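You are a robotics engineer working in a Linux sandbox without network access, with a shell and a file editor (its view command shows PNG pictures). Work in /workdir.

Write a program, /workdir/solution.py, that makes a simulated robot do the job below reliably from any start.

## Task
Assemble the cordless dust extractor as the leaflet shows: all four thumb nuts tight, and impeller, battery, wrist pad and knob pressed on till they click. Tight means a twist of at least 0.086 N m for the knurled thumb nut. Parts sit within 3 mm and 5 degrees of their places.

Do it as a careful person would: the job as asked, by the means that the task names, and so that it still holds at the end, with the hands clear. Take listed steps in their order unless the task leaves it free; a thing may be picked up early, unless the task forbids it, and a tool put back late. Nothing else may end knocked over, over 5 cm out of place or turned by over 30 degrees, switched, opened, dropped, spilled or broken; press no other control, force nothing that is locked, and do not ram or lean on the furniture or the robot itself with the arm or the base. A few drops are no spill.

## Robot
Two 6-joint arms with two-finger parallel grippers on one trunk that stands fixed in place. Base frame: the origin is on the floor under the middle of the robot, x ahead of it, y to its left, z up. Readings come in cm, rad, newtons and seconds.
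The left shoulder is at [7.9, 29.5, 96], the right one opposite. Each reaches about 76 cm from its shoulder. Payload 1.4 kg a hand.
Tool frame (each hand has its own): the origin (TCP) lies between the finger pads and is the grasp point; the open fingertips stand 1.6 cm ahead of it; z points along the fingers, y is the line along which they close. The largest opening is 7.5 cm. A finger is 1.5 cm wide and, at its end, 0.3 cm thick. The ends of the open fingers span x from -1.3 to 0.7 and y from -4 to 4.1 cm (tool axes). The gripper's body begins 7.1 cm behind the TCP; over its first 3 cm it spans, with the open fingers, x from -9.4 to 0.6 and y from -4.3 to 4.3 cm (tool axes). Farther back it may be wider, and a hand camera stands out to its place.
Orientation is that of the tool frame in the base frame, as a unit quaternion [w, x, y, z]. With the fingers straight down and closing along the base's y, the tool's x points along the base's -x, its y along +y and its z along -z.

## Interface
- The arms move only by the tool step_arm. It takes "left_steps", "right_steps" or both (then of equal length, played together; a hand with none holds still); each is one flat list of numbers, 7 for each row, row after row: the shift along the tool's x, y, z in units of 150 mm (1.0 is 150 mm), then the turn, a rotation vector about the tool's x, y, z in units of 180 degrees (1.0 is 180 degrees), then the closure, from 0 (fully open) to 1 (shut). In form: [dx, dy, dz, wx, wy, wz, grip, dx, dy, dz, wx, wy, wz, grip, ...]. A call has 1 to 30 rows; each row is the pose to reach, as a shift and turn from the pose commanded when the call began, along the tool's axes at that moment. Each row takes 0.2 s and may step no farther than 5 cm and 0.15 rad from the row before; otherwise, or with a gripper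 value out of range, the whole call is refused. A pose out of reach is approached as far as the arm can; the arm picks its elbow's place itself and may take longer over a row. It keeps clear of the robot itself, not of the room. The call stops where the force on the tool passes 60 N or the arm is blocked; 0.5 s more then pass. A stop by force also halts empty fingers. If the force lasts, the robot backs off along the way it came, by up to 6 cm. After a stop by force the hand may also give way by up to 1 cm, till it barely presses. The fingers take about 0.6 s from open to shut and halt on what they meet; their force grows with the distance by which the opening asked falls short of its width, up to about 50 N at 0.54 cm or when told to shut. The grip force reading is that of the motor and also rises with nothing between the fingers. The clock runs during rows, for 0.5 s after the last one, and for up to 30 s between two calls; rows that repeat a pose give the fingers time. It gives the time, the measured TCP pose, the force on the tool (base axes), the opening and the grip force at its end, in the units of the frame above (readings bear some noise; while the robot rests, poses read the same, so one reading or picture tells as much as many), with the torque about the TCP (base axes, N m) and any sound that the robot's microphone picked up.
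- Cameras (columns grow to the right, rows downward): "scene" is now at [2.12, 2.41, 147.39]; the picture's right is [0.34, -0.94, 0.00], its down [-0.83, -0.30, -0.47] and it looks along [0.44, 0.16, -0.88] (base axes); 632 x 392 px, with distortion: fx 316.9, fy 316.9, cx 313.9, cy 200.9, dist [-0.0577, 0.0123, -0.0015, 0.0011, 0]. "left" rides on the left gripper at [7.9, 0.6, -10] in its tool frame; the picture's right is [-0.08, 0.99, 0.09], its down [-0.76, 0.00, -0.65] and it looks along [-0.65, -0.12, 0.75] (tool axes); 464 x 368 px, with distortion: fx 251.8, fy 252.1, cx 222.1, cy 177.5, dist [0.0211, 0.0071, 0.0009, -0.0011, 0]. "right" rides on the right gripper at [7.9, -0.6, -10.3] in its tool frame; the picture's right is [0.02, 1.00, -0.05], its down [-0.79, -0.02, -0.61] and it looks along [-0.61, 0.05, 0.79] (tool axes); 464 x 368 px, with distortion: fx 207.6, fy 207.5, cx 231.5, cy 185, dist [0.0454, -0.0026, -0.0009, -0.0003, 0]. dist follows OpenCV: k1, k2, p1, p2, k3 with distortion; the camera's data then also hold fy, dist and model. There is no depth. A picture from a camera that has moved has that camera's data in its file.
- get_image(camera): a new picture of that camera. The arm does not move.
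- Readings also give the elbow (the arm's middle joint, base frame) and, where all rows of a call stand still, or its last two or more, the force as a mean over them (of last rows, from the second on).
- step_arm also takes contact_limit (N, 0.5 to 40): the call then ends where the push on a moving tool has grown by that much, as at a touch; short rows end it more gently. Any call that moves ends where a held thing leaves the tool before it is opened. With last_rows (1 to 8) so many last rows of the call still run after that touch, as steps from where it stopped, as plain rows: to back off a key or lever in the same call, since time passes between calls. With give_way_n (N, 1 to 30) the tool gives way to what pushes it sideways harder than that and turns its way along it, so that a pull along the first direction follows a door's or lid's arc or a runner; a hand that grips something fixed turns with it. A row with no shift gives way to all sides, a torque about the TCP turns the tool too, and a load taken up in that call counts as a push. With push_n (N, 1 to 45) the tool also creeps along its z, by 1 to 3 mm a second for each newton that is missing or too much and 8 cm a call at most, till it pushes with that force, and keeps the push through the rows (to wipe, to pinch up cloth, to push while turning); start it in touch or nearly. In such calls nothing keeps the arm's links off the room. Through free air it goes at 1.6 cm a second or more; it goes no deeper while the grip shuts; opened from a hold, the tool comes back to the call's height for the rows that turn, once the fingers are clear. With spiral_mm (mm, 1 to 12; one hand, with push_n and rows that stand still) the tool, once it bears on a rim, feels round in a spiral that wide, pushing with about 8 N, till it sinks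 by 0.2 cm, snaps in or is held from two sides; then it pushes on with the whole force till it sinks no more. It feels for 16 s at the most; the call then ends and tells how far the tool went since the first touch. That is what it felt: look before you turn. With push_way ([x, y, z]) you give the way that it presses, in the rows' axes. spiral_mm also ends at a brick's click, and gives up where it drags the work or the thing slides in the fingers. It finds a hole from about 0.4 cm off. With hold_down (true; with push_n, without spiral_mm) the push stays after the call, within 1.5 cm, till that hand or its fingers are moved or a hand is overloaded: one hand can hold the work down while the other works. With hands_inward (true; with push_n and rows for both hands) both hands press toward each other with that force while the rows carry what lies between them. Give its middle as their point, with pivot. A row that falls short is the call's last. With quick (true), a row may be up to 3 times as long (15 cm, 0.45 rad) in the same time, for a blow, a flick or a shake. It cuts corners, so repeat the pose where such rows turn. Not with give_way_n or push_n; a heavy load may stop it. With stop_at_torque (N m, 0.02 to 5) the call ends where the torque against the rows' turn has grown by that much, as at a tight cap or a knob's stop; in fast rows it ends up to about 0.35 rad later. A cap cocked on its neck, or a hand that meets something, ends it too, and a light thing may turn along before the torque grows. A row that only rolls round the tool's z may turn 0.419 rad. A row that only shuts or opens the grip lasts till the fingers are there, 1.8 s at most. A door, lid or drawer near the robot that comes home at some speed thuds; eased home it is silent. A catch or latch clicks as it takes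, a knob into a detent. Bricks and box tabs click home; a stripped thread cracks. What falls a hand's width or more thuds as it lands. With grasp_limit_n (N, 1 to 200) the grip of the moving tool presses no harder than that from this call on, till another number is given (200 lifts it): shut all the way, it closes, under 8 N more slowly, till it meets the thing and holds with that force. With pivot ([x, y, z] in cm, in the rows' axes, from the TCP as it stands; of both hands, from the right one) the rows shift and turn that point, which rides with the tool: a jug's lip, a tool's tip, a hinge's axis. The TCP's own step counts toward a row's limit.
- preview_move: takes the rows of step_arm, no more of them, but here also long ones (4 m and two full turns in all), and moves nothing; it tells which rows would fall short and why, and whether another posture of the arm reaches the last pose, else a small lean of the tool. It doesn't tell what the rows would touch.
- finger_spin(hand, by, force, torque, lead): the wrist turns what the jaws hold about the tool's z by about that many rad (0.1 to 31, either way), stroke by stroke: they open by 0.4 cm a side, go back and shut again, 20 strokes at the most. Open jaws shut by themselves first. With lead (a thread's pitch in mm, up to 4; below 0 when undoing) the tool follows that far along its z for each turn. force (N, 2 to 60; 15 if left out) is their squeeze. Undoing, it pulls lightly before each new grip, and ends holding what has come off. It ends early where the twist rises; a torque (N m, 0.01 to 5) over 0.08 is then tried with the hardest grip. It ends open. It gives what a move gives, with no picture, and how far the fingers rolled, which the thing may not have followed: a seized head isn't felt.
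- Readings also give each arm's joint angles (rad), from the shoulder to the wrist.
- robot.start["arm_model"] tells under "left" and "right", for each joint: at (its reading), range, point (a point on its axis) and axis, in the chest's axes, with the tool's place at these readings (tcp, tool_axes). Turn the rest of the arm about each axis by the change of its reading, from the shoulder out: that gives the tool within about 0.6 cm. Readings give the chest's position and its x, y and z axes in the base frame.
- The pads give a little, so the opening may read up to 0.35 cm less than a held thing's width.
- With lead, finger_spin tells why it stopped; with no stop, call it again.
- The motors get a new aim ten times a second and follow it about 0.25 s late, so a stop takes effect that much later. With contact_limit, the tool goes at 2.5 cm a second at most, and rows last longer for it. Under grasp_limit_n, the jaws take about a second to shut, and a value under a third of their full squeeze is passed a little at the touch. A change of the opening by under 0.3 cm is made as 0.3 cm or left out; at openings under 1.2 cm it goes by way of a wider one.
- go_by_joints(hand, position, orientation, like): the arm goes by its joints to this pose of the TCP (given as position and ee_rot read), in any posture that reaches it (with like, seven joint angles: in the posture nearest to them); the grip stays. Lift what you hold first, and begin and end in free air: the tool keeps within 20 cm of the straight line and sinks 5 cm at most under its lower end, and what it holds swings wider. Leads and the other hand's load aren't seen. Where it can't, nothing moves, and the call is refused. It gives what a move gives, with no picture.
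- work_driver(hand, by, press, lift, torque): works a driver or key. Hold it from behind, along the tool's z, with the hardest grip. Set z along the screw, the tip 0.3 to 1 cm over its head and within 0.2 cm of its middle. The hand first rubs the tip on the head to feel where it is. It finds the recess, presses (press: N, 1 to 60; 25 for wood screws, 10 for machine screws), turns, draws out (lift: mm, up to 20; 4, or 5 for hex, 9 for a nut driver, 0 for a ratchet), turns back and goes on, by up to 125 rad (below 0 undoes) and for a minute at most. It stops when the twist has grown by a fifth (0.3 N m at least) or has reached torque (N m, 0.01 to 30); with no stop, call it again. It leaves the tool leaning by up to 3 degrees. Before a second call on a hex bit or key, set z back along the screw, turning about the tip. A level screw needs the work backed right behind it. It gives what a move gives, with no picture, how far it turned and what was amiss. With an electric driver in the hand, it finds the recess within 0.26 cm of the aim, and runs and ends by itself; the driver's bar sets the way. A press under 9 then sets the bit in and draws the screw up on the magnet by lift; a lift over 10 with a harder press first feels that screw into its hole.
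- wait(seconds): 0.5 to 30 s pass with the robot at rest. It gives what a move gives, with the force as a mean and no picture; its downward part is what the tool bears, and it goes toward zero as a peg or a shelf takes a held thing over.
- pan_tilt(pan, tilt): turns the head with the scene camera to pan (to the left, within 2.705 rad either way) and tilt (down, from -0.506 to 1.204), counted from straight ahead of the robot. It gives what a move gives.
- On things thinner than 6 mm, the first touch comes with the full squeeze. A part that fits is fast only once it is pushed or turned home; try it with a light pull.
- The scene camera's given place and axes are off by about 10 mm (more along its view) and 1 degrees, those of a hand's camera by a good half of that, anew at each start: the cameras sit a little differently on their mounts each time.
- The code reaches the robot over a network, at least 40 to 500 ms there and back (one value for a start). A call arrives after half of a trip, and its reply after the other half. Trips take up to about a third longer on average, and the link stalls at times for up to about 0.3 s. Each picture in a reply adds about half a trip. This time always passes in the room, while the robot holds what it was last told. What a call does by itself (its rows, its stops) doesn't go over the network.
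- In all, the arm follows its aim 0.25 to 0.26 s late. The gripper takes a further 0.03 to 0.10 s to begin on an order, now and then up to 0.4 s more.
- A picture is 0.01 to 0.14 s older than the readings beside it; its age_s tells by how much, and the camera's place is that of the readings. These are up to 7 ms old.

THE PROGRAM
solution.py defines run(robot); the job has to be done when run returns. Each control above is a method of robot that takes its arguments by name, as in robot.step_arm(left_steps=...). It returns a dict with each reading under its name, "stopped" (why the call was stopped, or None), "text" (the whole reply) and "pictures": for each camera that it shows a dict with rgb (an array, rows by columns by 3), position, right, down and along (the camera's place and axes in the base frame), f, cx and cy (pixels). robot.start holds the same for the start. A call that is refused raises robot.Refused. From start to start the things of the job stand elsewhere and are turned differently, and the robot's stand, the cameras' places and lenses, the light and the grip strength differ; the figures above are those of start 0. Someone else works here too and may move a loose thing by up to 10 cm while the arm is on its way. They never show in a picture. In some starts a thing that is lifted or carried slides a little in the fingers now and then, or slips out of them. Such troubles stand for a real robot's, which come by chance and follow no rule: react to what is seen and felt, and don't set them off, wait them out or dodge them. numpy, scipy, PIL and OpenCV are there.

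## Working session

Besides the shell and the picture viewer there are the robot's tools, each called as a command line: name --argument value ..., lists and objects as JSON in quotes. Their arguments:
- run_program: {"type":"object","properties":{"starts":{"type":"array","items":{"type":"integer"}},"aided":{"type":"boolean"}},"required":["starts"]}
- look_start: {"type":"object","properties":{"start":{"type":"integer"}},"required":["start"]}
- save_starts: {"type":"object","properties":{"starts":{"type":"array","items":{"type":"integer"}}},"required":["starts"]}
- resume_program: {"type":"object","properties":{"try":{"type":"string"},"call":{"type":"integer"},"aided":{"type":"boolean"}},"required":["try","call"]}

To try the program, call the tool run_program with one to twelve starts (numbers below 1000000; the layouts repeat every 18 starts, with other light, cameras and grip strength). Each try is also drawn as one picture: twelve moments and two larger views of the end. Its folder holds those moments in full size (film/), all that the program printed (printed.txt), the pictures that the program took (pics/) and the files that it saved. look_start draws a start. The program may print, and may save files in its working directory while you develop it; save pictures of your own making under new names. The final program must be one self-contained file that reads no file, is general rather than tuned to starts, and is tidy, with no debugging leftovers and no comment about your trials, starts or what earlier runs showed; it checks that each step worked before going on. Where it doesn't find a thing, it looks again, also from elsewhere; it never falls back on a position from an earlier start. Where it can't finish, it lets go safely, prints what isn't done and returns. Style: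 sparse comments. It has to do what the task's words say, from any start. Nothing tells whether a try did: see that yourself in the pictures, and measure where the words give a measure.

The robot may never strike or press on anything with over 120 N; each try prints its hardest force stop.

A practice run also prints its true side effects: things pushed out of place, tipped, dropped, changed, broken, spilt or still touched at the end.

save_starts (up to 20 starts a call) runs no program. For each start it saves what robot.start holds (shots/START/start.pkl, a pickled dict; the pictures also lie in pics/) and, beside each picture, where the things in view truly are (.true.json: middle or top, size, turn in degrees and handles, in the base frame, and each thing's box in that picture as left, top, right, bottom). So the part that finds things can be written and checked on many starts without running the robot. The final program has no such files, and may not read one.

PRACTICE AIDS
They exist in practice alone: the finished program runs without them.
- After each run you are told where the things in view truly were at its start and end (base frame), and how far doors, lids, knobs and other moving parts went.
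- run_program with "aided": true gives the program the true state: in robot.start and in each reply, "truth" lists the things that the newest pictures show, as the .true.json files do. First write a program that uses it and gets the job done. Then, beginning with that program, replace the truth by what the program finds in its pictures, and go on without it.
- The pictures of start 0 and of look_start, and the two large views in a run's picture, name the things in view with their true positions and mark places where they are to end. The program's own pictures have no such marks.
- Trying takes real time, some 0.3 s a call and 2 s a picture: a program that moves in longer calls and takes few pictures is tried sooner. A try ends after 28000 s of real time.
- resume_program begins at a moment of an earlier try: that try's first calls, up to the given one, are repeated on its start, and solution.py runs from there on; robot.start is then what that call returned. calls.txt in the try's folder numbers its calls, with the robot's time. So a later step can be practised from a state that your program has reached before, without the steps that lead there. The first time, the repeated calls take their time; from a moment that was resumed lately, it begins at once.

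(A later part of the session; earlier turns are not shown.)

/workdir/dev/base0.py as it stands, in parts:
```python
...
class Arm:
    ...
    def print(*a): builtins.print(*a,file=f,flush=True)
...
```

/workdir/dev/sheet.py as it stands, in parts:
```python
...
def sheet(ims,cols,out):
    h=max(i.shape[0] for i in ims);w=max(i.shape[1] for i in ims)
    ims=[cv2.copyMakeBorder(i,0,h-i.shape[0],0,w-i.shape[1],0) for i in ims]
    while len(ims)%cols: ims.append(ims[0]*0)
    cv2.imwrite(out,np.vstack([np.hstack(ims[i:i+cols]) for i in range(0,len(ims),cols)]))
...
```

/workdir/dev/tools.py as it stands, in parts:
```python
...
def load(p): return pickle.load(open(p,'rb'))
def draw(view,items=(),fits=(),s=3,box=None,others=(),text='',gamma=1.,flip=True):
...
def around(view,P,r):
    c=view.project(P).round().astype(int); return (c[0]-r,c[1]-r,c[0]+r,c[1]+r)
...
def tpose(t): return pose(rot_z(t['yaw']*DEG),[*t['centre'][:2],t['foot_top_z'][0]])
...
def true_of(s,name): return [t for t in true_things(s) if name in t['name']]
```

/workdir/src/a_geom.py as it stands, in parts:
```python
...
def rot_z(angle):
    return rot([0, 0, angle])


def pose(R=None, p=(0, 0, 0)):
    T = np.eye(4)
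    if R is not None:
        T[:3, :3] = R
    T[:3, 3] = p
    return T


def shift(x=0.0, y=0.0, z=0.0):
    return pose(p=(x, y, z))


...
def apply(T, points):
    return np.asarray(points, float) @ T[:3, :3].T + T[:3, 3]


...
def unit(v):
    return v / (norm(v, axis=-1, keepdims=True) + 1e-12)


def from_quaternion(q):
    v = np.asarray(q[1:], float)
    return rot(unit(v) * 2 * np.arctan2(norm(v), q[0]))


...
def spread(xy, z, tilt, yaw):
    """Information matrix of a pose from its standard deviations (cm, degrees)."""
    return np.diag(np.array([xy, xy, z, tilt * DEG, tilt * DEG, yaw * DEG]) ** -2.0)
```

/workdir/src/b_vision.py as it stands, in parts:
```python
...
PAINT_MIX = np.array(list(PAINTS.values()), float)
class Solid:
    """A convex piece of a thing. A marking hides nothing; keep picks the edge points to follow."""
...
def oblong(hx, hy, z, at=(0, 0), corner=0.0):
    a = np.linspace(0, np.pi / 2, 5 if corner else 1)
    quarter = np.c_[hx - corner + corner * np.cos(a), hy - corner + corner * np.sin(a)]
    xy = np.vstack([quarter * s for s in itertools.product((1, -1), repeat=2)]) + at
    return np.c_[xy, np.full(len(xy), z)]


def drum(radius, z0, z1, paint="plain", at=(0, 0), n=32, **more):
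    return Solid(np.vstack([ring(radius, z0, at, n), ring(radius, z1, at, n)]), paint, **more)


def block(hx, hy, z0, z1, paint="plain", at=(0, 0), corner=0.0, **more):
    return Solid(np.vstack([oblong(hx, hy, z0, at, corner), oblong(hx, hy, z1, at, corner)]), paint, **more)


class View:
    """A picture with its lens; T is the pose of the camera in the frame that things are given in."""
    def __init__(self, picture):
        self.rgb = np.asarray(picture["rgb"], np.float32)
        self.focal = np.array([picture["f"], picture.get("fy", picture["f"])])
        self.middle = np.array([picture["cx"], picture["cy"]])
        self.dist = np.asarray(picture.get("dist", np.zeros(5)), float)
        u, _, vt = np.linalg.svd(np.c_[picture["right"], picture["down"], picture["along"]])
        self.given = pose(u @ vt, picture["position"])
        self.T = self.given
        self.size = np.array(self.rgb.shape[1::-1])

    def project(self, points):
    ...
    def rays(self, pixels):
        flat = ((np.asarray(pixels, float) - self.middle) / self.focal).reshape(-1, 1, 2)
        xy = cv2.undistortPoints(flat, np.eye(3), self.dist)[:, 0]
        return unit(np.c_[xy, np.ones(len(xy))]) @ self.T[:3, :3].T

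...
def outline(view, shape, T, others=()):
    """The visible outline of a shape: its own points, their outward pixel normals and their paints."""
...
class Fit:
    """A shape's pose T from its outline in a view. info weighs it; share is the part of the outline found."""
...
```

run_program --starts '[11,12,7,6]' --aided true

```text
start 11: the program ran to its end; ended at 303 s after 223 calls; force stops 0; side effects: none; picture: runs/008_start11/film.png
truly, at the start (base frame, cm): extractor chassis middle [40.1, -0.9, 78.8], turned -83.0 degrees; rubber damper middle [32.2, 27.8, 76.3], turned 2.0 degrees; rubber damper middle [27.5, 21.8, 76.3], turned 65.0 degrees; rubber damper middle [35.2, 12.4, 76.3], turned -125.0 degrees; rubber damper middle [34.7, 18.5, 76.3], turned 135.0 degrees; fan frame middle [49.9, 16.3, 77.0], turned -72.0 degrees; extractor hood middle [47.9, 35.6, 80.0], turned -5.0 degrees; pleated filter middle [50.4, -15.6, 76.9], turned 52.0 degrees; top grille middle [47.3, -30.9, 76.8], turned -85.0 degrees; fan impeller middle [26.7, 0.7, 77.4], turned -160.0 degrees; knurled thumb nut middle [36.1, -16.3, 76.4], turned -64.0 degrees; knurled thumb nut middle [26.7, -8.6, 76.4], turned -27.0 degrees; knurled thumb nut middle [37.2, -19.7, 76.4], turned -66.0 degrees; knurled thumb nut middle [24.8, -36.1, 75.5], turned -35.0 degrees; battery pack middle [33.0, 35.4, 76.7], turned -24.0 degrees; wrist pad middle [35.3, -31.7, 77.5], turned 102.0 degrees
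truly, at the end (base frame, cm): extractor chassis middle [40.1, -0.9, 78.8], turned -83.0 degrees; rubber damper middle [32.2, 27.8, 76.3], turned 2.0 degrees; rubber damper middle [27.5, 21.8, 76.3], turned 65.0 degrees; rubber damper middle [35.2, 12.4, 76.3], turned -125.0 degrees; rubber damper middle [34.7, 18.5, 76.3], turned 135.0 degrees; fan frame middle [49.9, 16.3, 77.0], turned -72.0 degrees; extractor hood middle [47.9, 35.6, 80.0], turned -5.0 degrees; pleated filter middle [50.4, -15.6, 76.9], turned 52.0 degrees; top grille middle [47.3, -30.9, 76.8], turned -85.0 degrees; fan impeller middle [26.7, 0.7, 77.4], turned -160.0 degrees; knurled thumb nut middle [36.1, -16.3, 76.4], turned -64.0 degrees; knurled thumb nut middle [26.7, -8.6, 76.4], turned -27.0 degrees; knurled thumb nut middle [37.2, -19.7, 76.4], turned -66.0 degrees; knurled thumb nut middle [24.8, -36.1, 75.5], turned -35.0 degrees; battery pack middle [33.0, 35.4, 76.7], turned -24.0 degrees; wrist pad middle [35.3, -31.7, 77.5], turned 102.0 degrees

start 12: the program ran to its end; ended at 307 s after 223 calls; force stops 0; side effects: none; picture: runs/008_start12/film.png
truly, at the start (base frame, cm): extractor chassis middle [39.5, 5.9, 78.4], turned -91.0 degrees; rubber damper middle [36.7, 36.0, 75.9], turned 30.0 degrees; rubber damper middle [28.6, 40.4, 75.9], turned -106.0 degrees; rubber damper middle [23.2, 11.6, 75.0], turned 8.0 degrees; rubber damper middle [28.9, 23.1, 75.9], turned -62.0 degrees; fan frame middle [47.7, 21.4, 76.7], turned -111.0 degrees; extractor hood middle [45.1, 35.9, 79.6], turned -85.0 degrees; pleated filter middle [44.8, -25.8, 76.5], turned 163.0 degrees; top grille middle [48.7, -9.4, 76.5], turned -66.0 degrees; fan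 impeller middle [36.5, 19.1, 77.0], turned -162.0 degrees; knurled thumb nut middle [25.5, -9.1, 76.1], turned 14.0 degrees; knurled thumb nut middle [26.8, 1.2, 76.1], turned 16.0 degrees; knurled thumb nut middle [22.8, -18.9, 75.2], turned -85.0 degrees; knurled thumb nut middle [33.9, -24.6, 76.1], turned -14.0 degrees; battery pack middle [22.8, 30.9, 75.5], turned 93.0 degrees; wrist pad middle [27.6, -26.5, 77.2], turned 93.0 degrees
truly, at the end (base frame, cm): extractor chassis middle [39.5, 5.9, 78.4], turned -91.0 degrees; rubber damper middle [36.7, 36.0, 75.9], turned 30.0 degrees; rubber damper middle [28.6, 40.4, 75.9], turned -106.0 degrees; rubber damper middle [23.2, 11.6, 75.0], turned 8.0 degrees; rubber damper middle [28.9, 23.1, 75.9], turned -62.0 degrees; fan frame middle [47.7, 21.4, 76.7], turned -111.0 degrees; extractor hood middle [45.1, 35.9, 79.6], turned -85.0 degrees; pleated filter middle [44.8, -25.8, 76.5], turned 163.0 degrees; top grille middle [48.7, -9.4, 76.5], turned -66.0 degrees; fan impeller middle [36.5, 19.1, 77.0], turned -162.0 degrees; knurled thumb nut middle [25.5, -9.1, 76.1], turned 14.0 degrees; knurled thumb nut middle [26.8, 1.2, 76.1], turned 16.0 degrees; knurled thumb nut middle [22.8, -18.9, 75.2], turned -85.0 degrees; knurled thumb nut middle [33.9, -24.6, 76.1], turned -14.0 degrees; battery pack middle [22.8, 30.9, 75.5], turned 93.0 degrees; wrist pad middle [27.6, -26.5, 77.2], turned 93.0 degrees

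start 7: the program ran to its end; ended at 323 s after 223 calls; force stops 0; side effects: none; picture: runs/008_start7/film.png
truly, at the start (base frame, cm): extractor chassis middle [52.5, -7.3, 77.7], turned 84.0 degrees; rubber damper middle [38.2, 26.8, 75.2], turned -147.0 degrees; rubber damper middle [36.6, 23.1, 75.2], turned 157.0 degrees; rubber damper middle [39.6, -0.5, 75.2], turned 73.0 degrees; rubber damper middle [33.8, 4.1, 74.3], turned 4.0 degrees; fan frame middle [58.9, 9.0, 76.0], turned -172.0 degrees; extractor hood middle [56.6, 27.1, 78.9], turned 57.0 degrees; pleated filter middle [54.2, -24.3, 75.8], turned 63.0 degrees; top grille middle [54.3, -40.2, 75.8], turned 85.0 degrees; fan impeller middle [48.1, 8.6, 76.3], turned -130.0 degrees; knurled thumb nut middle [35.9, -8.5, 75.4], turned -20.0 degrees; knurled thumb nut middle [36.7, -12.5, 75.4], turned 49.0 degrees; knurled thumb nut middle [45.3, -28.4, 75.4], turned 107.0 degrees; knurled thumb nut middle [38.6, -39.9, 75.4], turned 36.0 degrees; battery pack middle [47.0, 21.1, 75.7], turned 143.0 degrees; wrist pad middle [42.7, -36.8, 76.5], turned 107.0 degrees
truly, at the end (base frame, cm): extractor chassis middle [52.5, -7.3, 77.7], turned 84.0 degrees; rubber damper middle [38.2, 26.8, 75.2], turned -147.0 degrees; rubber damper middle [36.6, 23.1, 75.2], turned 157.0 degrees; rubber damper middle [39.6, -0.5, 75.2], turned 73.0 degrees; rubber damper middle [33.8, 4.1, 74.3], turned 4.0 degrees; fan frame middle [58.9, 9.0, 76.0], turned -172.0 degrees; extractor hood middle [56.6, 27.1, 78.9], turned 57.0 degrees; pleated filter middle [54.2, -24.3, 75.8], turned 63.0 degrees; top grille middle [54.3, -40.2, 75.8], turned 85.0 degrees; fan impeller middle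 [48.1, 8.6, 76.3], turned -130.0 degrees; knurled thumb nut middle [35.9, -8.5, 75.4], turned -20.0 degrees; knurled thumb nut middle [36.7, -12.5, 75.4], turned 49.0 degrees; knurled thumb nut middle [45.3, -28.4, 75.4], turned 107.0 degrees; knurled thumb nut middle [38.6, -39.9, 75.4], turned 36.0 degrees; battery pack middle [47.0, 21.1, 75.7], turned 143.0 degrees; wrist pad middle [42.7, -36.8, 76.5], turned 107.0 degrees

start 6: the program ran to its end; ended at 326 s after 223 calls; force stops 0; side effects: none; picture: runs/008_start6/film.png
truly, at the start (base frame, cm): extractor chassis middle [47.1, 9.7, 78.7], turned 80.0 degrees; rubber damper middle [31.5, 43.7, 76.2], turned 40.0 degrees; rubber damper middle [24.5, 39.1, 75.3], turned 31.0 degrees; rubber damper middle [33.9, 26.5, 76.2], turned -67.0 degrees; rubber damper middle [32.3, 19.4, 76.2], turned -105.0 degrees; fan frame middle [54.3, 28.2, 76.9], turned -91.0 degrees; extractor hood middle [54.1, 50.4, 79.6], turned 124.0 degrees; pleated filter middle [55.2, -5.7, 76.8], turned 115.0 degrees; top grille middle [56.9, -21.4, 76.7], turned 128.0 degrees; fan impeller middle [42.4, 26.8, 77.3], turned 62.0 degrees; knurled thumb nut middle [32.6, 8.4, 76.3], turned 118.0 degrees; knurled thumb nut middle [34.2, -1.8, 76.3], turned 84.0 degrees; knurled thumb nut middle [41.6, -11.5, 76.3], turned 139.0 degrees; knurled thumb nut middle [31.3, -23.2, 75.4], turned 70.0 degrees; battery pack middle [37.5, 42.3, 76.6], turned -176.0 degrees; wrist pad middle [43.3, -22.1, 77.4], turned 97.0 degrees
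truly, at the end (base frame, cm): extractor chassis middle [47.1, 9.7, 78.7], turned 80.0 degrees; rubber damper middle [31.5, 43.7, 76.2], turned 40.0 degrees; rubber damper middle [24.5, 39.1, 75.3], turned 31.0 degrees; rubber damper middle [33.9, 26.5, 76.2], turned -67.0 degrees; rubber damper middle [32.3, 19.4, 76.2], turned -105.0 degrees; fan frame middle [54.3, 28.2, 76.9], turned -91.0 degrees; extractor hood middle [54.1, 50.4, 79.6], turned 124.0 degrees; pleated filter middle [55.2, -5.7, 76.8], turned 115.0 degrees; top grille middle [56.9, -21.4, 76.7], turned 128.0 degrees; fan impeller middle [42.4, 26.8, 77.3], turned 62.0 degrees; knurled thumb nut middle [32.6, 8.4, 76.3], turned 118.0 degrees; knurled thumb nut middle [34.2, -1.8, 76.3], turned 84.0 degrees; knurled thumb nut middle [41.6, -11.5, 76.3], turned 139.0 degrees; knurled thumb nut middle [31.3, -23.2, 75.4], turned 70.0 degrees; battery pack middle [37.5, 42.3, 76.6], turned -176.0 degrees; wrist pad middle [43.3, -22.1, 77.4], turned 97.0 degrees
```

```bash
cd /workdir; grep -h "reach\|STOP" runs/008*/out.txt; cat > /tmp/t.py <<'EOF'
exec(open('/workdir/dev/tools.py').read())
L=load('runs/008_start11/log.pkl')
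F=[(L[i-1][1],L[i][1]) for i in range(len(L)) if L[i][0]=='finger']
ims=[]
for k in (0,3,5,6,9,15):
    (h,q,r),p=F[k];v=View(p['pictures'][h]);print(h,r[h+'_grip_width'],r[h+'_grasp_force'])
    ims.append(draw(v,s=1.15,gamma=.6))
sheet(ims,3,'v/a.png')
print([f[0][2][f[0][0]+'_grip_width'] for f in F])
EOF
python3 /tmp/t.py
```

```text
left 7.5 0.1
left 3.0 0.0
left 1.1 0.1
left 0.0 38.9
right 7.5 0.0
right 0.0 39.3
[7.5, 6.0, 4.5, 3.0, 1.9, 1.1, 0.0, 3.8, 7.5, 7.5, 6.0, 4.5, 3.0, 1.9, 1.1, 0.0, 3.8, 7.5]
```

View /workdir/v/a.png

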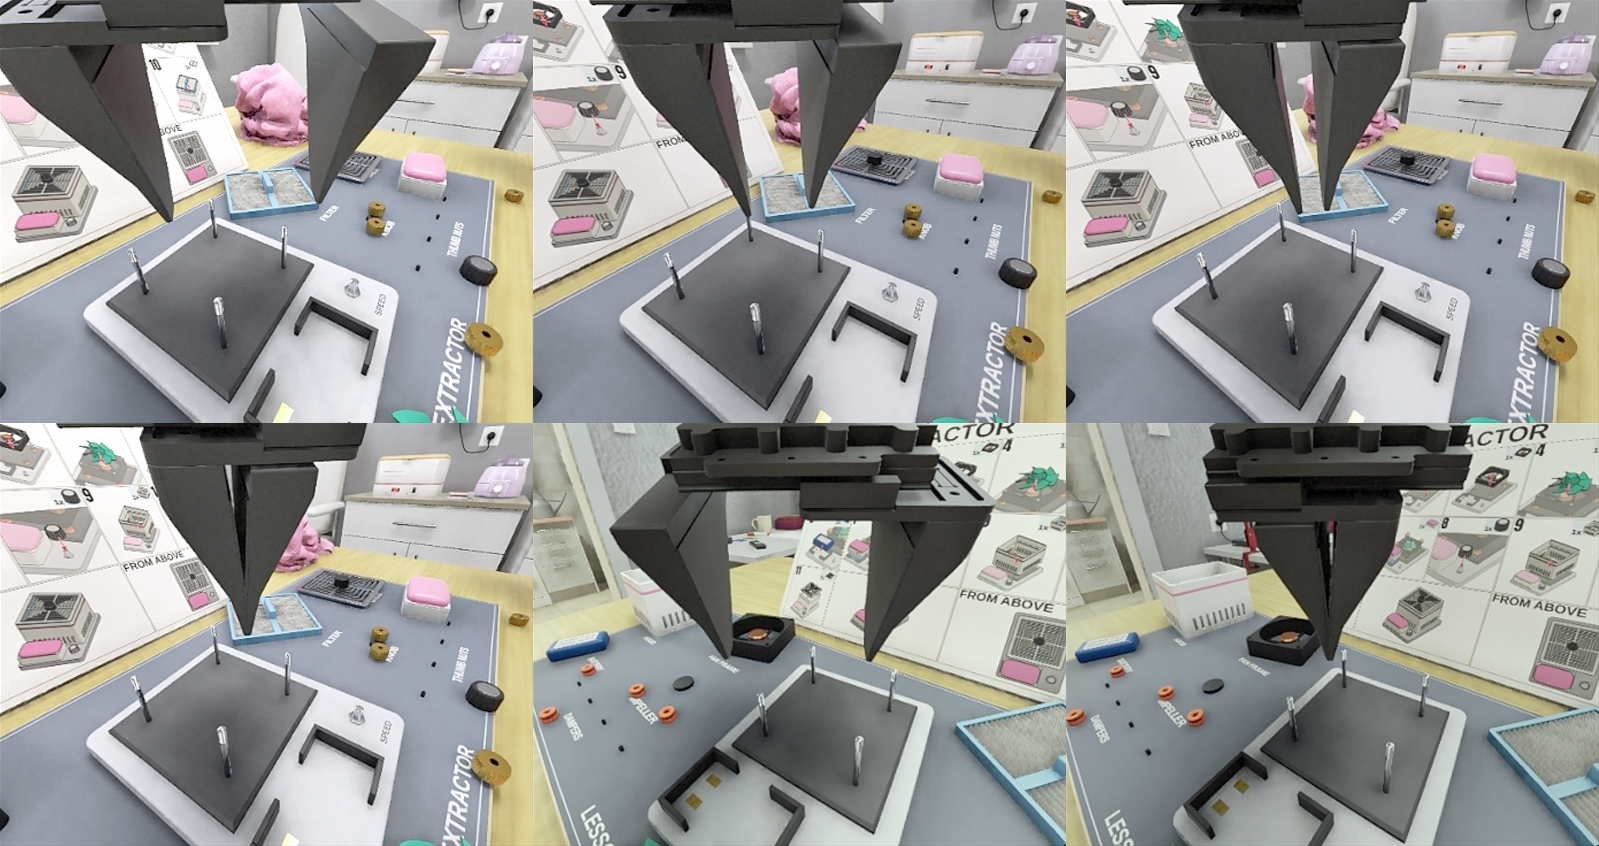

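```bash
cd /workdir && cat >> src/b_vision.py <<'EOF'
def slopes(view, paint, blur):
    """Picture of the direction in which a paint fades, as complex numbers of length up to 1."""
    if (paint, blur) not in view.slopes:
        level = cv2.GaussianBlur(view.rgb @ PAINT_MIX[paint].astype(np.float32), (0, 0), blur)
        g = -(cv2.Sobel(level, -1, 1, 0) + 1j * cv2.Sobel(level, -1, 0, 1)) / 8
        view.slopes[paint, blur] = np.pad(g / (abs(g) + 4 / blur), 100)
    return view.slopes[paint, blur]


def match(view, shape, T, others, radius, blur=1.5, peaks=3):
    """Slides the outline over the picture by up to radius pixels; gives the best (score, pose) pairs."""
    p, normal, paint = outline(view, shape, T, others)
    if len(p) < 8:
        return []
    pick = np.linspace(0, len(p) - 1, min(len(p), 140)).astype(int)
    at = view.project(apply(T, p[pick])).round().astype(int) + 100
    r = int(min(radius, 99))
    score = np.zeros((2 * r + 1, 2 * r + 1), np.float32)
    for (u, v), n, k in zip(at, normal[pick], paint[pick]):
        g = slopes(view, k, blur)[v - r:v + r + 1, u - r:u + r + 1]
        agree = g.real * np.float32(n[0]) + g.imag * np.float32(n[1])
        score += np.maximum(agree, 0) * agree
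    score /= len(pick)
    middle = apply(T, p.mean(0))
    pixel, distance = view.project(middle), norm(middle - view.T[:3, 3])
    found = []
    for _ in range(peaks):
        v, u = np.unravel_index(score.argmax(), score.shape)
        moved = view.T[:3, 3] + view.rays(pixel + [u - r, v - r])[0] * distance
        found.append((float(score[v, u]), shift(*(moved - middle)) @ T))
        score[max(v - 4, 0):v + 5, max(u - 4, 0):u + 5] = 0
    return found


def search(view, shape, guesses, prior, others=(), radius=30, tries=3, reaches=(7, 4, 3, 2), blur=1.5):
    """The best fit of a shape near any of the guessed poses, or None."""
    found = sorted((m for T in guesses for m in match(view, shape, T, others, radius, blur)), key=lambda m: -m[0])
    fits = [Fit(view, shape, T, prior, others, reaches) for _, T in found[:tries]]
    return max(fits, key=lambda fit: fit.share * fit.count ** 0.3, default=None)


EOF
sed -i 's/        self.T = self.given$/        self.T = self.given\n        self.slopes = {}/' src/b_vision.py
cat > src/d_kin.py <<'EOF'
# ---------------------------------------------------------------- kinematics

JOINT_LOW = np.array([-2.583, -1.536, 0.36, -1.536, 0.035, -2.059])
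JOINT_HIGH = np.array([3.019, 2.059, 3.054, 1.536, 3.107, 2.059])
JOINT_SQUARE = np.array([0, 0, 1, 1, 1, 0]) * np.pi / 2
LINKS = np.array([[2, 0, 0], [0, 0, 26.4], [24.5, 0, 6], [0, 0, -7.4], [0, 0, 0], [-4.4, 0, -16.63]])
FINGERS_DOWN = np.diag([-1.0, 1.0, -1.0])


def shoulder(side):
    return np.array([6.0, 30.0 * side, 96.0])


def chain(side, q):
    """The tool's pose, and a point on and the direction of each joint's axis. side is 1 for the left arm."""
    own_axes = np.array([[0, 0, -side], [0, 1, 0], [0, 1, 0], [0, 1, 0], [side, 0, 0], [0, 0, side]], float)
    R, p, points, axes = np.eye(3), shoulder(side), [], []
    for axis, angle, link in zip(own_axes, q - JOINT_SQUARE, LINKS):
        points.append(p)
        axes.append(R @ axis)
        R = R @ rot(axis * angle)
        p = p + R @ link
    return pose(R @ FINGERS_DOWN, p), np.array(points), np.array(axes)


def forward(side, q):
    return chain(side, q)[0]


def jacobian(side, q, point=None):
    T, points, axes = chain(side, q)
    return np.c_[np.cross(axes, (T[:3, 3] if point is None else point) - points), axes].T


def inverse(side, T, margin=0.0):
    """Joint angles for a tool pose, or None where a joint would come within margin of its end."""
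    M = T[:3, :3] @ FINGERS_DOWN
    wrist = T[:3, 3] - M @ LINKS[5] - shoulder(side)
    heading = np.arctan2(wrist[1], wrist[0])
    M = rot_z(-heading) @ M
    pitch, sway, roll = np.arctan2(M[0, 2], M[2, 2]), -np.arcsin(np.clip(M[1, 2], -1, 1)), np.arctan2(M[1, 0], M[1, 1])
    out = np.hypot(*wrist[:2]) - LINKS[0, 0] - LINKS[3, 2] * np.sin(pitch)
    up = wrist[2] - LINKS[3, 2] * np.cos(pitch)
    upper, fore = norm(LINKS[1]), norm(LINKS[2])
    bend = (out * out + up * up - upper ** 2 - fore ** 2) / (2 * upper * fore)
    if abs(bend) > 1:
        return None
    bend = np.arccos(bend)
    lift = np.arctan2(out, up) - np.arctan2(fore * np.sin(bend), upper + fore * np.cos(bend))
    elbow = bend + np.arctan2(LINKS[2, 2], LINKS[2, 0])
    q = np.array([-side * heading, lift, elbow, pitch - lift - elbow + np.pi, side * sway + np.pi / 2, side * roll])
    return q if (q > JOINT_LOW + margin).all() and (q < JOINT_HIGH - margin).all() else None


def read_joints(hand, side, reply):
    """The joint angles of a reply, made finer by its tool pose."""
    q = np.delete(np.asarray(reply[hand + "_joint angles"], float), 2)
    told = pose(from_quaternion(reply[hand + "_ee_rot"]), reply[hand + "_position"])
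    weight = np.repeat([1 / 0.012, 1 / 0.0007], 3)
    A = np.vstack([jacobian(side, q) * weight[:, None], np.eye(6) / 0.00033])
    return q + np.linalg.lstsq(A, np.r_[gap(told, forward(side, q)) * weight, np.zeros(6)], rcond=None)[0]


EOF
cat >> dev/tools.py <<'EOF'
from scipy.spatial import cKDTree
def tune(make,P,free,obs,prior,iters=4,reaches=(3,2),bias=True,verbose=True):
    """obs: list of [view,T,others]; make(P)->shape"""
    P=dict(P)
    for it in range(iters):
        S=make(P);Sk=[make({**P,k:P[k]+.02}) for k in free];n=len(free)+1
        H=np.zeros((n,n));g=np.zeros(n);ss=[]
        for o in obs:
            v,T,oth=o[:3];f=Fit(v,S,T,prior,oth,reaches,mean=o[3] if len(o)>3 else None)
            if f.count<10: continue
            o[1]=T=f.T;at=v.project(apply(T,f.points));nn=f.normal;W=apply(T,f.points)
            sl=(((v.project(W+1e-3*np.eye(3)[:,None])-at)*nn).sum(2)/1e-3).T;J=np.c_[sl,np.cross(W-T[:3,3],sl)]
            w=f.trust/(1+(f.miss/(.35*reaches[-1]))**2)**2;D=[]
            for s in Sk:
                p2,n2,_=outline(v,s,T,oth);a2=v.project(apply(T,p2))
                d,i=cKDTree(np.c_[a2,n2*12]).query(np.c_[at,nn*12]);D.append(((a2[i]-at)*unit(nn+n2[i])).sum(1));w=w*(d<3.5)*(abs(D[-1])<1)
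            D=np.array(D+[np.ones(len(at))]).T
            A=J.T@(J*w[:,None])+prior*.3;B=J.T@(D*w[:,None]);C=D.T@(D*w[:,None])
            H+=C-B.T@np.linalg.solve(A,B);g+=D.T@(w*f.miss);ss.append((np.median(abs(f.miss)),f.share))
        H+=np.eye(n)*20;H[-1,-1]+=0 if bias else 1e9
        d=np.linalg.solve(H,g)
        for k,x in zip(free,d): P[k]+=x
        if verbose: print(it,np.mean(ss,0),'bias',d[-1].round(3),{k:round(float(P[k]),3) for k in free} if it==iters-1 else np.abs(d[:-1]).max().round(3))
    return P
def calset(run):
    L=load(f'/workdir/runs/{run}/log.pkl');out=[]
    for i in range(len(L)):
        if L[i][0] in('cal','finger'):
            h,qc,r=L[i-1][1];side=1 if h=='left' else -1
            out.append(dict(tag=L[i][0],h=h,side=side,qc=qc,q=read_joints(h,side,r),w=r[h+'_grip_width'],pic=L[i][1]['pictures'][h]))
    return out
EOF
cat > /tmp/t.py <<'EOF'
exec(open('/workdir/dev/tools.py').read())
P=dict(zb=1.2,ph=5.45,py=2.6,pz=.2,cx=-2.1,cy=-6.25,hx=3.8,hy=2.15,wall=.25,gapx=1.5,cz=1.1,cr=.8,gx=-4.5,gy=.8,bx=6.7)
def make(P):
    z=P['zb'];S=[block(P['bx'],9.2,z-.01,z,'light',corner=P['cr'],step=.35),block(P['ph'],P['ph'],z,z+P['pz'],'dark',at=(0,P['py']),step=.3)]
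    for s in (1,-1):
        S.append(block(P['wall']/2,P['hy'],z,z+P['cz'],'dark',at=(P['cx']+s*(P['hx']-P['wall']/2),P['cy'])))
        for t in (1,-1): S.append(block((P['hx']-P['gapx'])/2,P['wall']/2,z,z+P['cz'],'dark',at=(P['cx']+s*(P['hx']+P['gapx'])/2,P['cy']+t*(P['hy']-P['wall']/2))))
        S.append(block(.5,.3,z,z+.02,'brass',at=(P['gx'],P['cy']+s*P['gy']),marking=True))
    return S
S=make(P);res={};obs=[]
for s in (11,7,12,6):
    T0=tpose(true_of(s,'chassis')[0]);D=[d for d in calset(f'008_start{s}') if d['tag']=='cal'];t=time.time()
    for d in D:
        v=View(d.pop('pic'));f=search(v,S,[T0],spread(2,2,5,5),radius=50,reaches=(12,8,5,3,2));v.slopes={}
        d.update(T=f.T,info=f.info,share=f.share,count=f.count,cam=v.T,T0=T0)
        if s in(11,7) and f.share>.7 and norm(v.T[:3,3]-T0[:3,3])<27: obs.append([v,f.T,()])
    print(s,time.time()-t,np.percentile([d['share'] for d in D],[0,5,20,50,90]));res[s]=D
pickle.dump(res,open('/tmp/cal.pkl','wb'))
print(len(obs));P=tune(make,P,[k for k in P if k!='zb'],obs,spread(2,2,5,5))
pickle.dump(obs,open('/tmp/obs.pkl','wb'))
EOF
python3 /tmp/t.py
```

```text
11 8.399092197418213 [0.743 0.85  0.896 0.953 0.995]
7 7.9043660163879395 [0.709 0.81  0.887 0.945 0.983]
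12 7.998353004455566 [0.433 0.847 0.887 0.924 0.983]
6 7.9579949378967285 [0.723 0.796 0.874 0.93  0.985]
40
0 [0.325 0.879] bias 0.017 2.114
1 [0.71  0.377] bias 0.053 0.175
2 [0.699 0.393] bias -0.042 0.22
3 [0.752 0.406] bias 0.042 {'ph': 5.451, 'py': 2.693, 'pz': 1.627, 'cx': -0.011, 'cy': -5.618, 'hx': 3.787, 'hy': 3.035, 'wall': 0.494, 'gapx': 0.793, 'cz': 1.029, 'cr': 0.775, 'gx': -4.72, 'gy': 0.856, 'bx': 7.007}
```

```bash
cd /workdir && python3 - <<'EOF'
s=open('dev/tools.py').read()
s=s.replace("g+=D.T@(w*f.miss);","g+=D.T@(w*f.miss)-B.T@np.linalg.solve(A,J.T@(w*f.miss));")
s=s.replace("d=np.linalg.solve(H,g)\n","d=np.clip(np.linalg.solve(H+np.diag(np.diag(H))*1e-3,g),-.15,.15)\n")
s=s.replace("D.append(((a2[i]-at)*unit(nn+n2[i])).sum(1));w=w*(d<3.5)*(abs(D[-1])<1)","D.append(((a2[i]-at)*nn).sum(1));w=w*(d<3.5)*(abs(D[-1])<.8)*((nn*n2[i]).sum(1)>.999)")
open('dev/tools.py','w').write(s)
s=open('/tmp/t.py').read()
a=s.index('S=make(P);res')
s=s[:a]+"obs=load('/tmp/obs.pkl');P=tune(make,P,[k for k in P if k!='zb'],obs,spread(2,2,5,5))\n"+"""
S=make(P);pickle.dump(obs,open('/tmp/obs2.pkl','wb'))
X=[drum(.2,1.5,5.95,'brass',at=(a*3.575,2.6+b*3.575),n=12,step=.4) for a in (1,-1) for b in (1,-1)]+[drum(.3,1.4,2.4,'pink',at=(4.6,-6.25),n=12)]
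sheet([draw(o[0],[(S+X,o[1])],s=2.6,box=around(o[0],o[1][:3,3]+[0,0,2],100),gamma=.7) for o in obs[1:31:5]],3,'v/a.png')
"""
open('/tmp/t.py','w').write(s)
EOF
python3 /tmp/t.py
```

```text
0 [0.337 0.864] bias 0.024 0.15
1 [0.524 0.64 ] bias -0.15 0.15
2 [0.526 0.646] bias -0.15 0.15
3 [0.478 0.662] bias -0.146 {'ph': 5.45, 'py': 2.364, 'pz': 0.2, 'cx': -2.1, 'cy': -6.25, 'hx': 3.895, 'hy': 2.15, 'wall': 0.262, 'gapx': 1.364, 'cz': 1.139, 'cr': 0.776, 'gx': -4.428, 'gy': 0.673, 'bx': 6.862}
```

View /workdir/v/a.png

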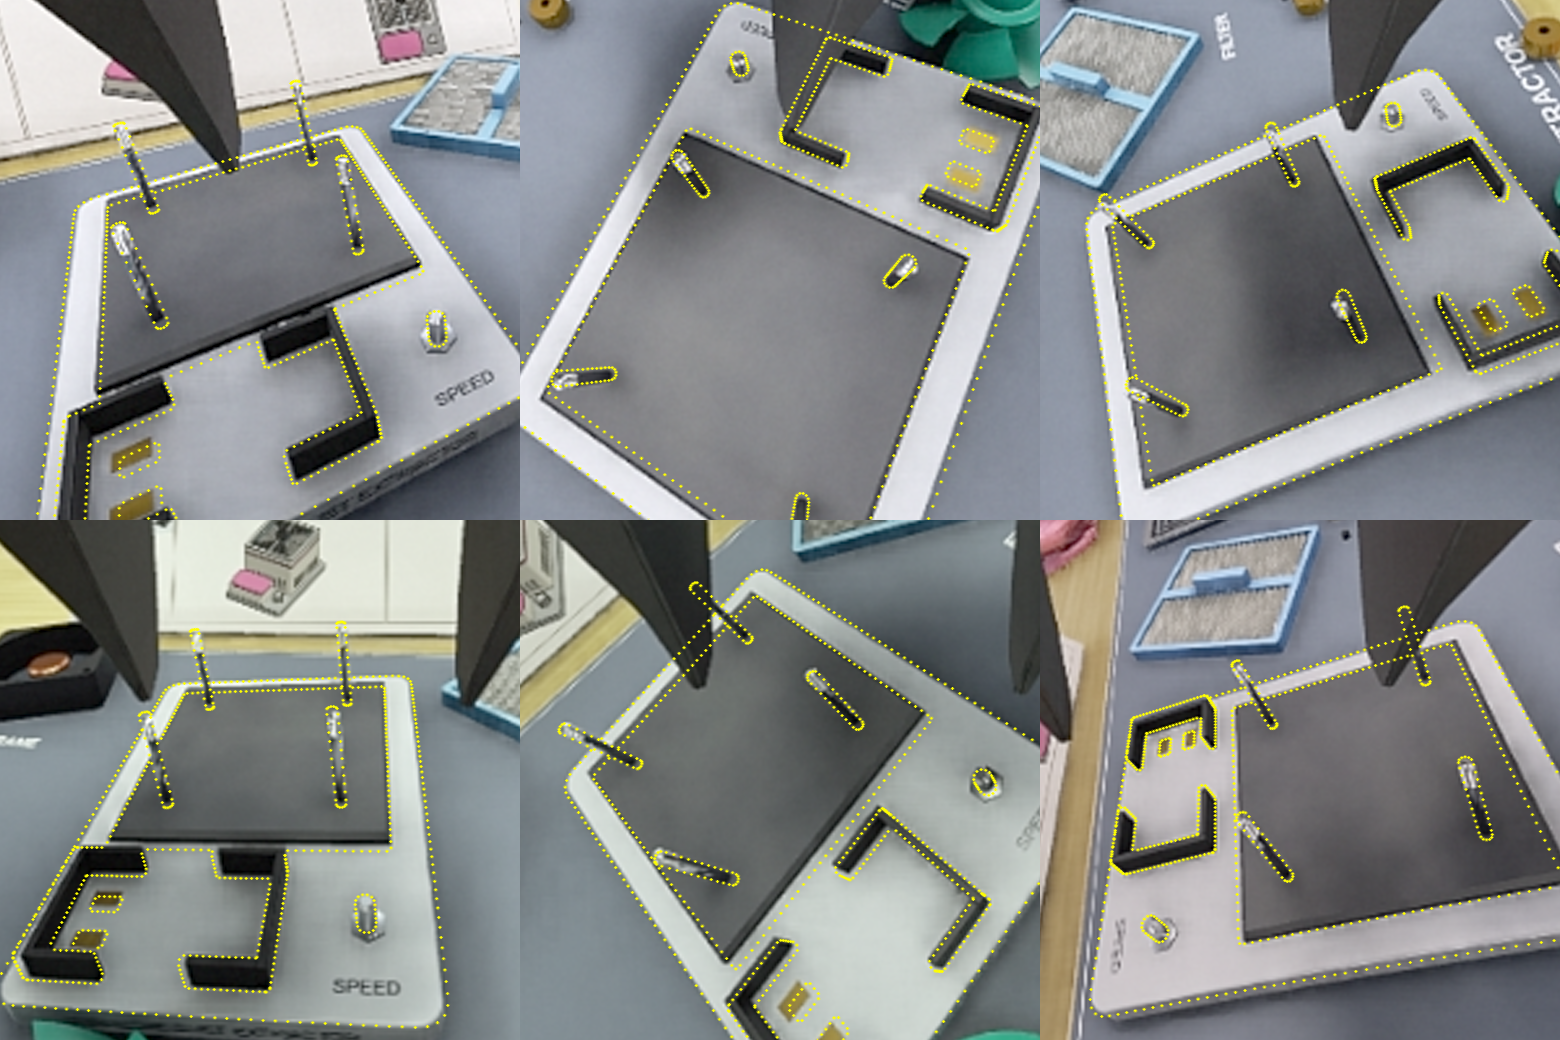

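```bash
cd /workdir && python3 - <<'EOF'
s=open('dev/tools.py').read()
s=s.replace("D=np.array(D+[np.ones(len(at))]).T","D=np.array([x/.02 for x in D]+[np.ones(len(at))]).T")
s=s.replace("np.clip(np.linalg.solve(H+np.diag(np.diag(H))*1e-3,g),-.15,.15)","np.linalg.solve(H+np.diag(np.diag(H))*1e-4,g);d[:-1]=np.clip(d[:-1],-.2,.2)")
open('dev/tools.py','w').write(s)
EOF
cat > /tmp/t.py <<'EOF'
exec(open('/workdir/dev/tools.py').read())
P=dict(zb=1.2,ph=5.45,py=2.6,pz=.2,pz2=.5,pc=.25,cx=-2.1,cy=-6.25,hx=3.8,hy=2.15,wall=.25,gapx=1.5,cz=1.1,cz2=.8,cr=.8,gx=-4.5,gy=.8,bx=6.7)
def make(P):
    z=P['zb'];S=[block(P['bx'],9.2,z-.01,z,'light',corner=P['cr'],step=.35),Solid(np.vstack([oblong(h,h,z+dz,(0,P['py'])) for h,dz in ((P['ph'],0),(P['ph'],P['pz']),(P['ph']-P['pc'],P['pz2']))]),'dark',step=.3)]
    prof=[(0,0),(P['wall'],0),(P['wall'],P['cz2']),(.05,P['cz']),(0,P['cz'])]
    for s in (1,-1):
        S.append(Solid([(P['cx']+s*(P['hx']-a),P['cy']+t*P['hy'],z+b) for a,b in prof for t in (1,-1)],'dark'))
        for t in (1,-1): S.append(Solid([(P['cx']+s*x,P['cy']+t*(P['hy']-a),z+b) for a,b in prof for x in (P['gapx'],P['hx'])],'dark'))
        S.append(block(.5,.3,z,z+.02,'brass',at=(P['gx'],P['cy']+s*P['gy']),marking=True))
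    return S
obs=load('/tmp/obs.pkl');P=tune(make,P,[k for k in P if k!='zb'],obs,spread(2,2,5,5))
S=make(P);pickle.dump(obs,open('/tmp/obs2.pkl','wb'))
X=[drum(.2,1.7,5.95,'brass',at=(a*3.575,2.6+b*3.575),n=12,step=.4) for a in (1,-1) for b in (1,-1)]+[drum(.3,1.4,2.4,'pink',at=(4.6,-6.25),n=12)]
sheet([draw(o[0],[(S+X,o[1])],s=8,box=around(o[0],apply(o[1],p),16),gamma=.7) for p in ([3.575,6.175,5.5],[-3.575,-.975,5.5],[3.575,-.975,2],[4.6,-6.25,2]) for o in obs[1:31:5]],6,'v/a.png')
EOF
python3 /tmp/t.py
```

```text
0 [0.338 0.87 ] bias -0.078 0.151
1 [0.154 0.92 ] bias -0.132 0.074
2 [0.132 0.942] bias -0.135 0.199
3 [0.123 0.961] bias -0.143 {'ph': 5.455, 'py': 2.597, 'pz': 0.366, 'pz2': 0.475, 'pc': 0.113, 'cx': -1.997, 'cy': -6.212, 'hx': 3.798, 'hy': 2.196, 'wall': 0.289, 'gapx': 1.414, 'cz': 1.107, 'cz2': 1.119, 'cr': 0.79, 'gx': -4.498, 'gy': 0.801, 'bx': 6.701}
```

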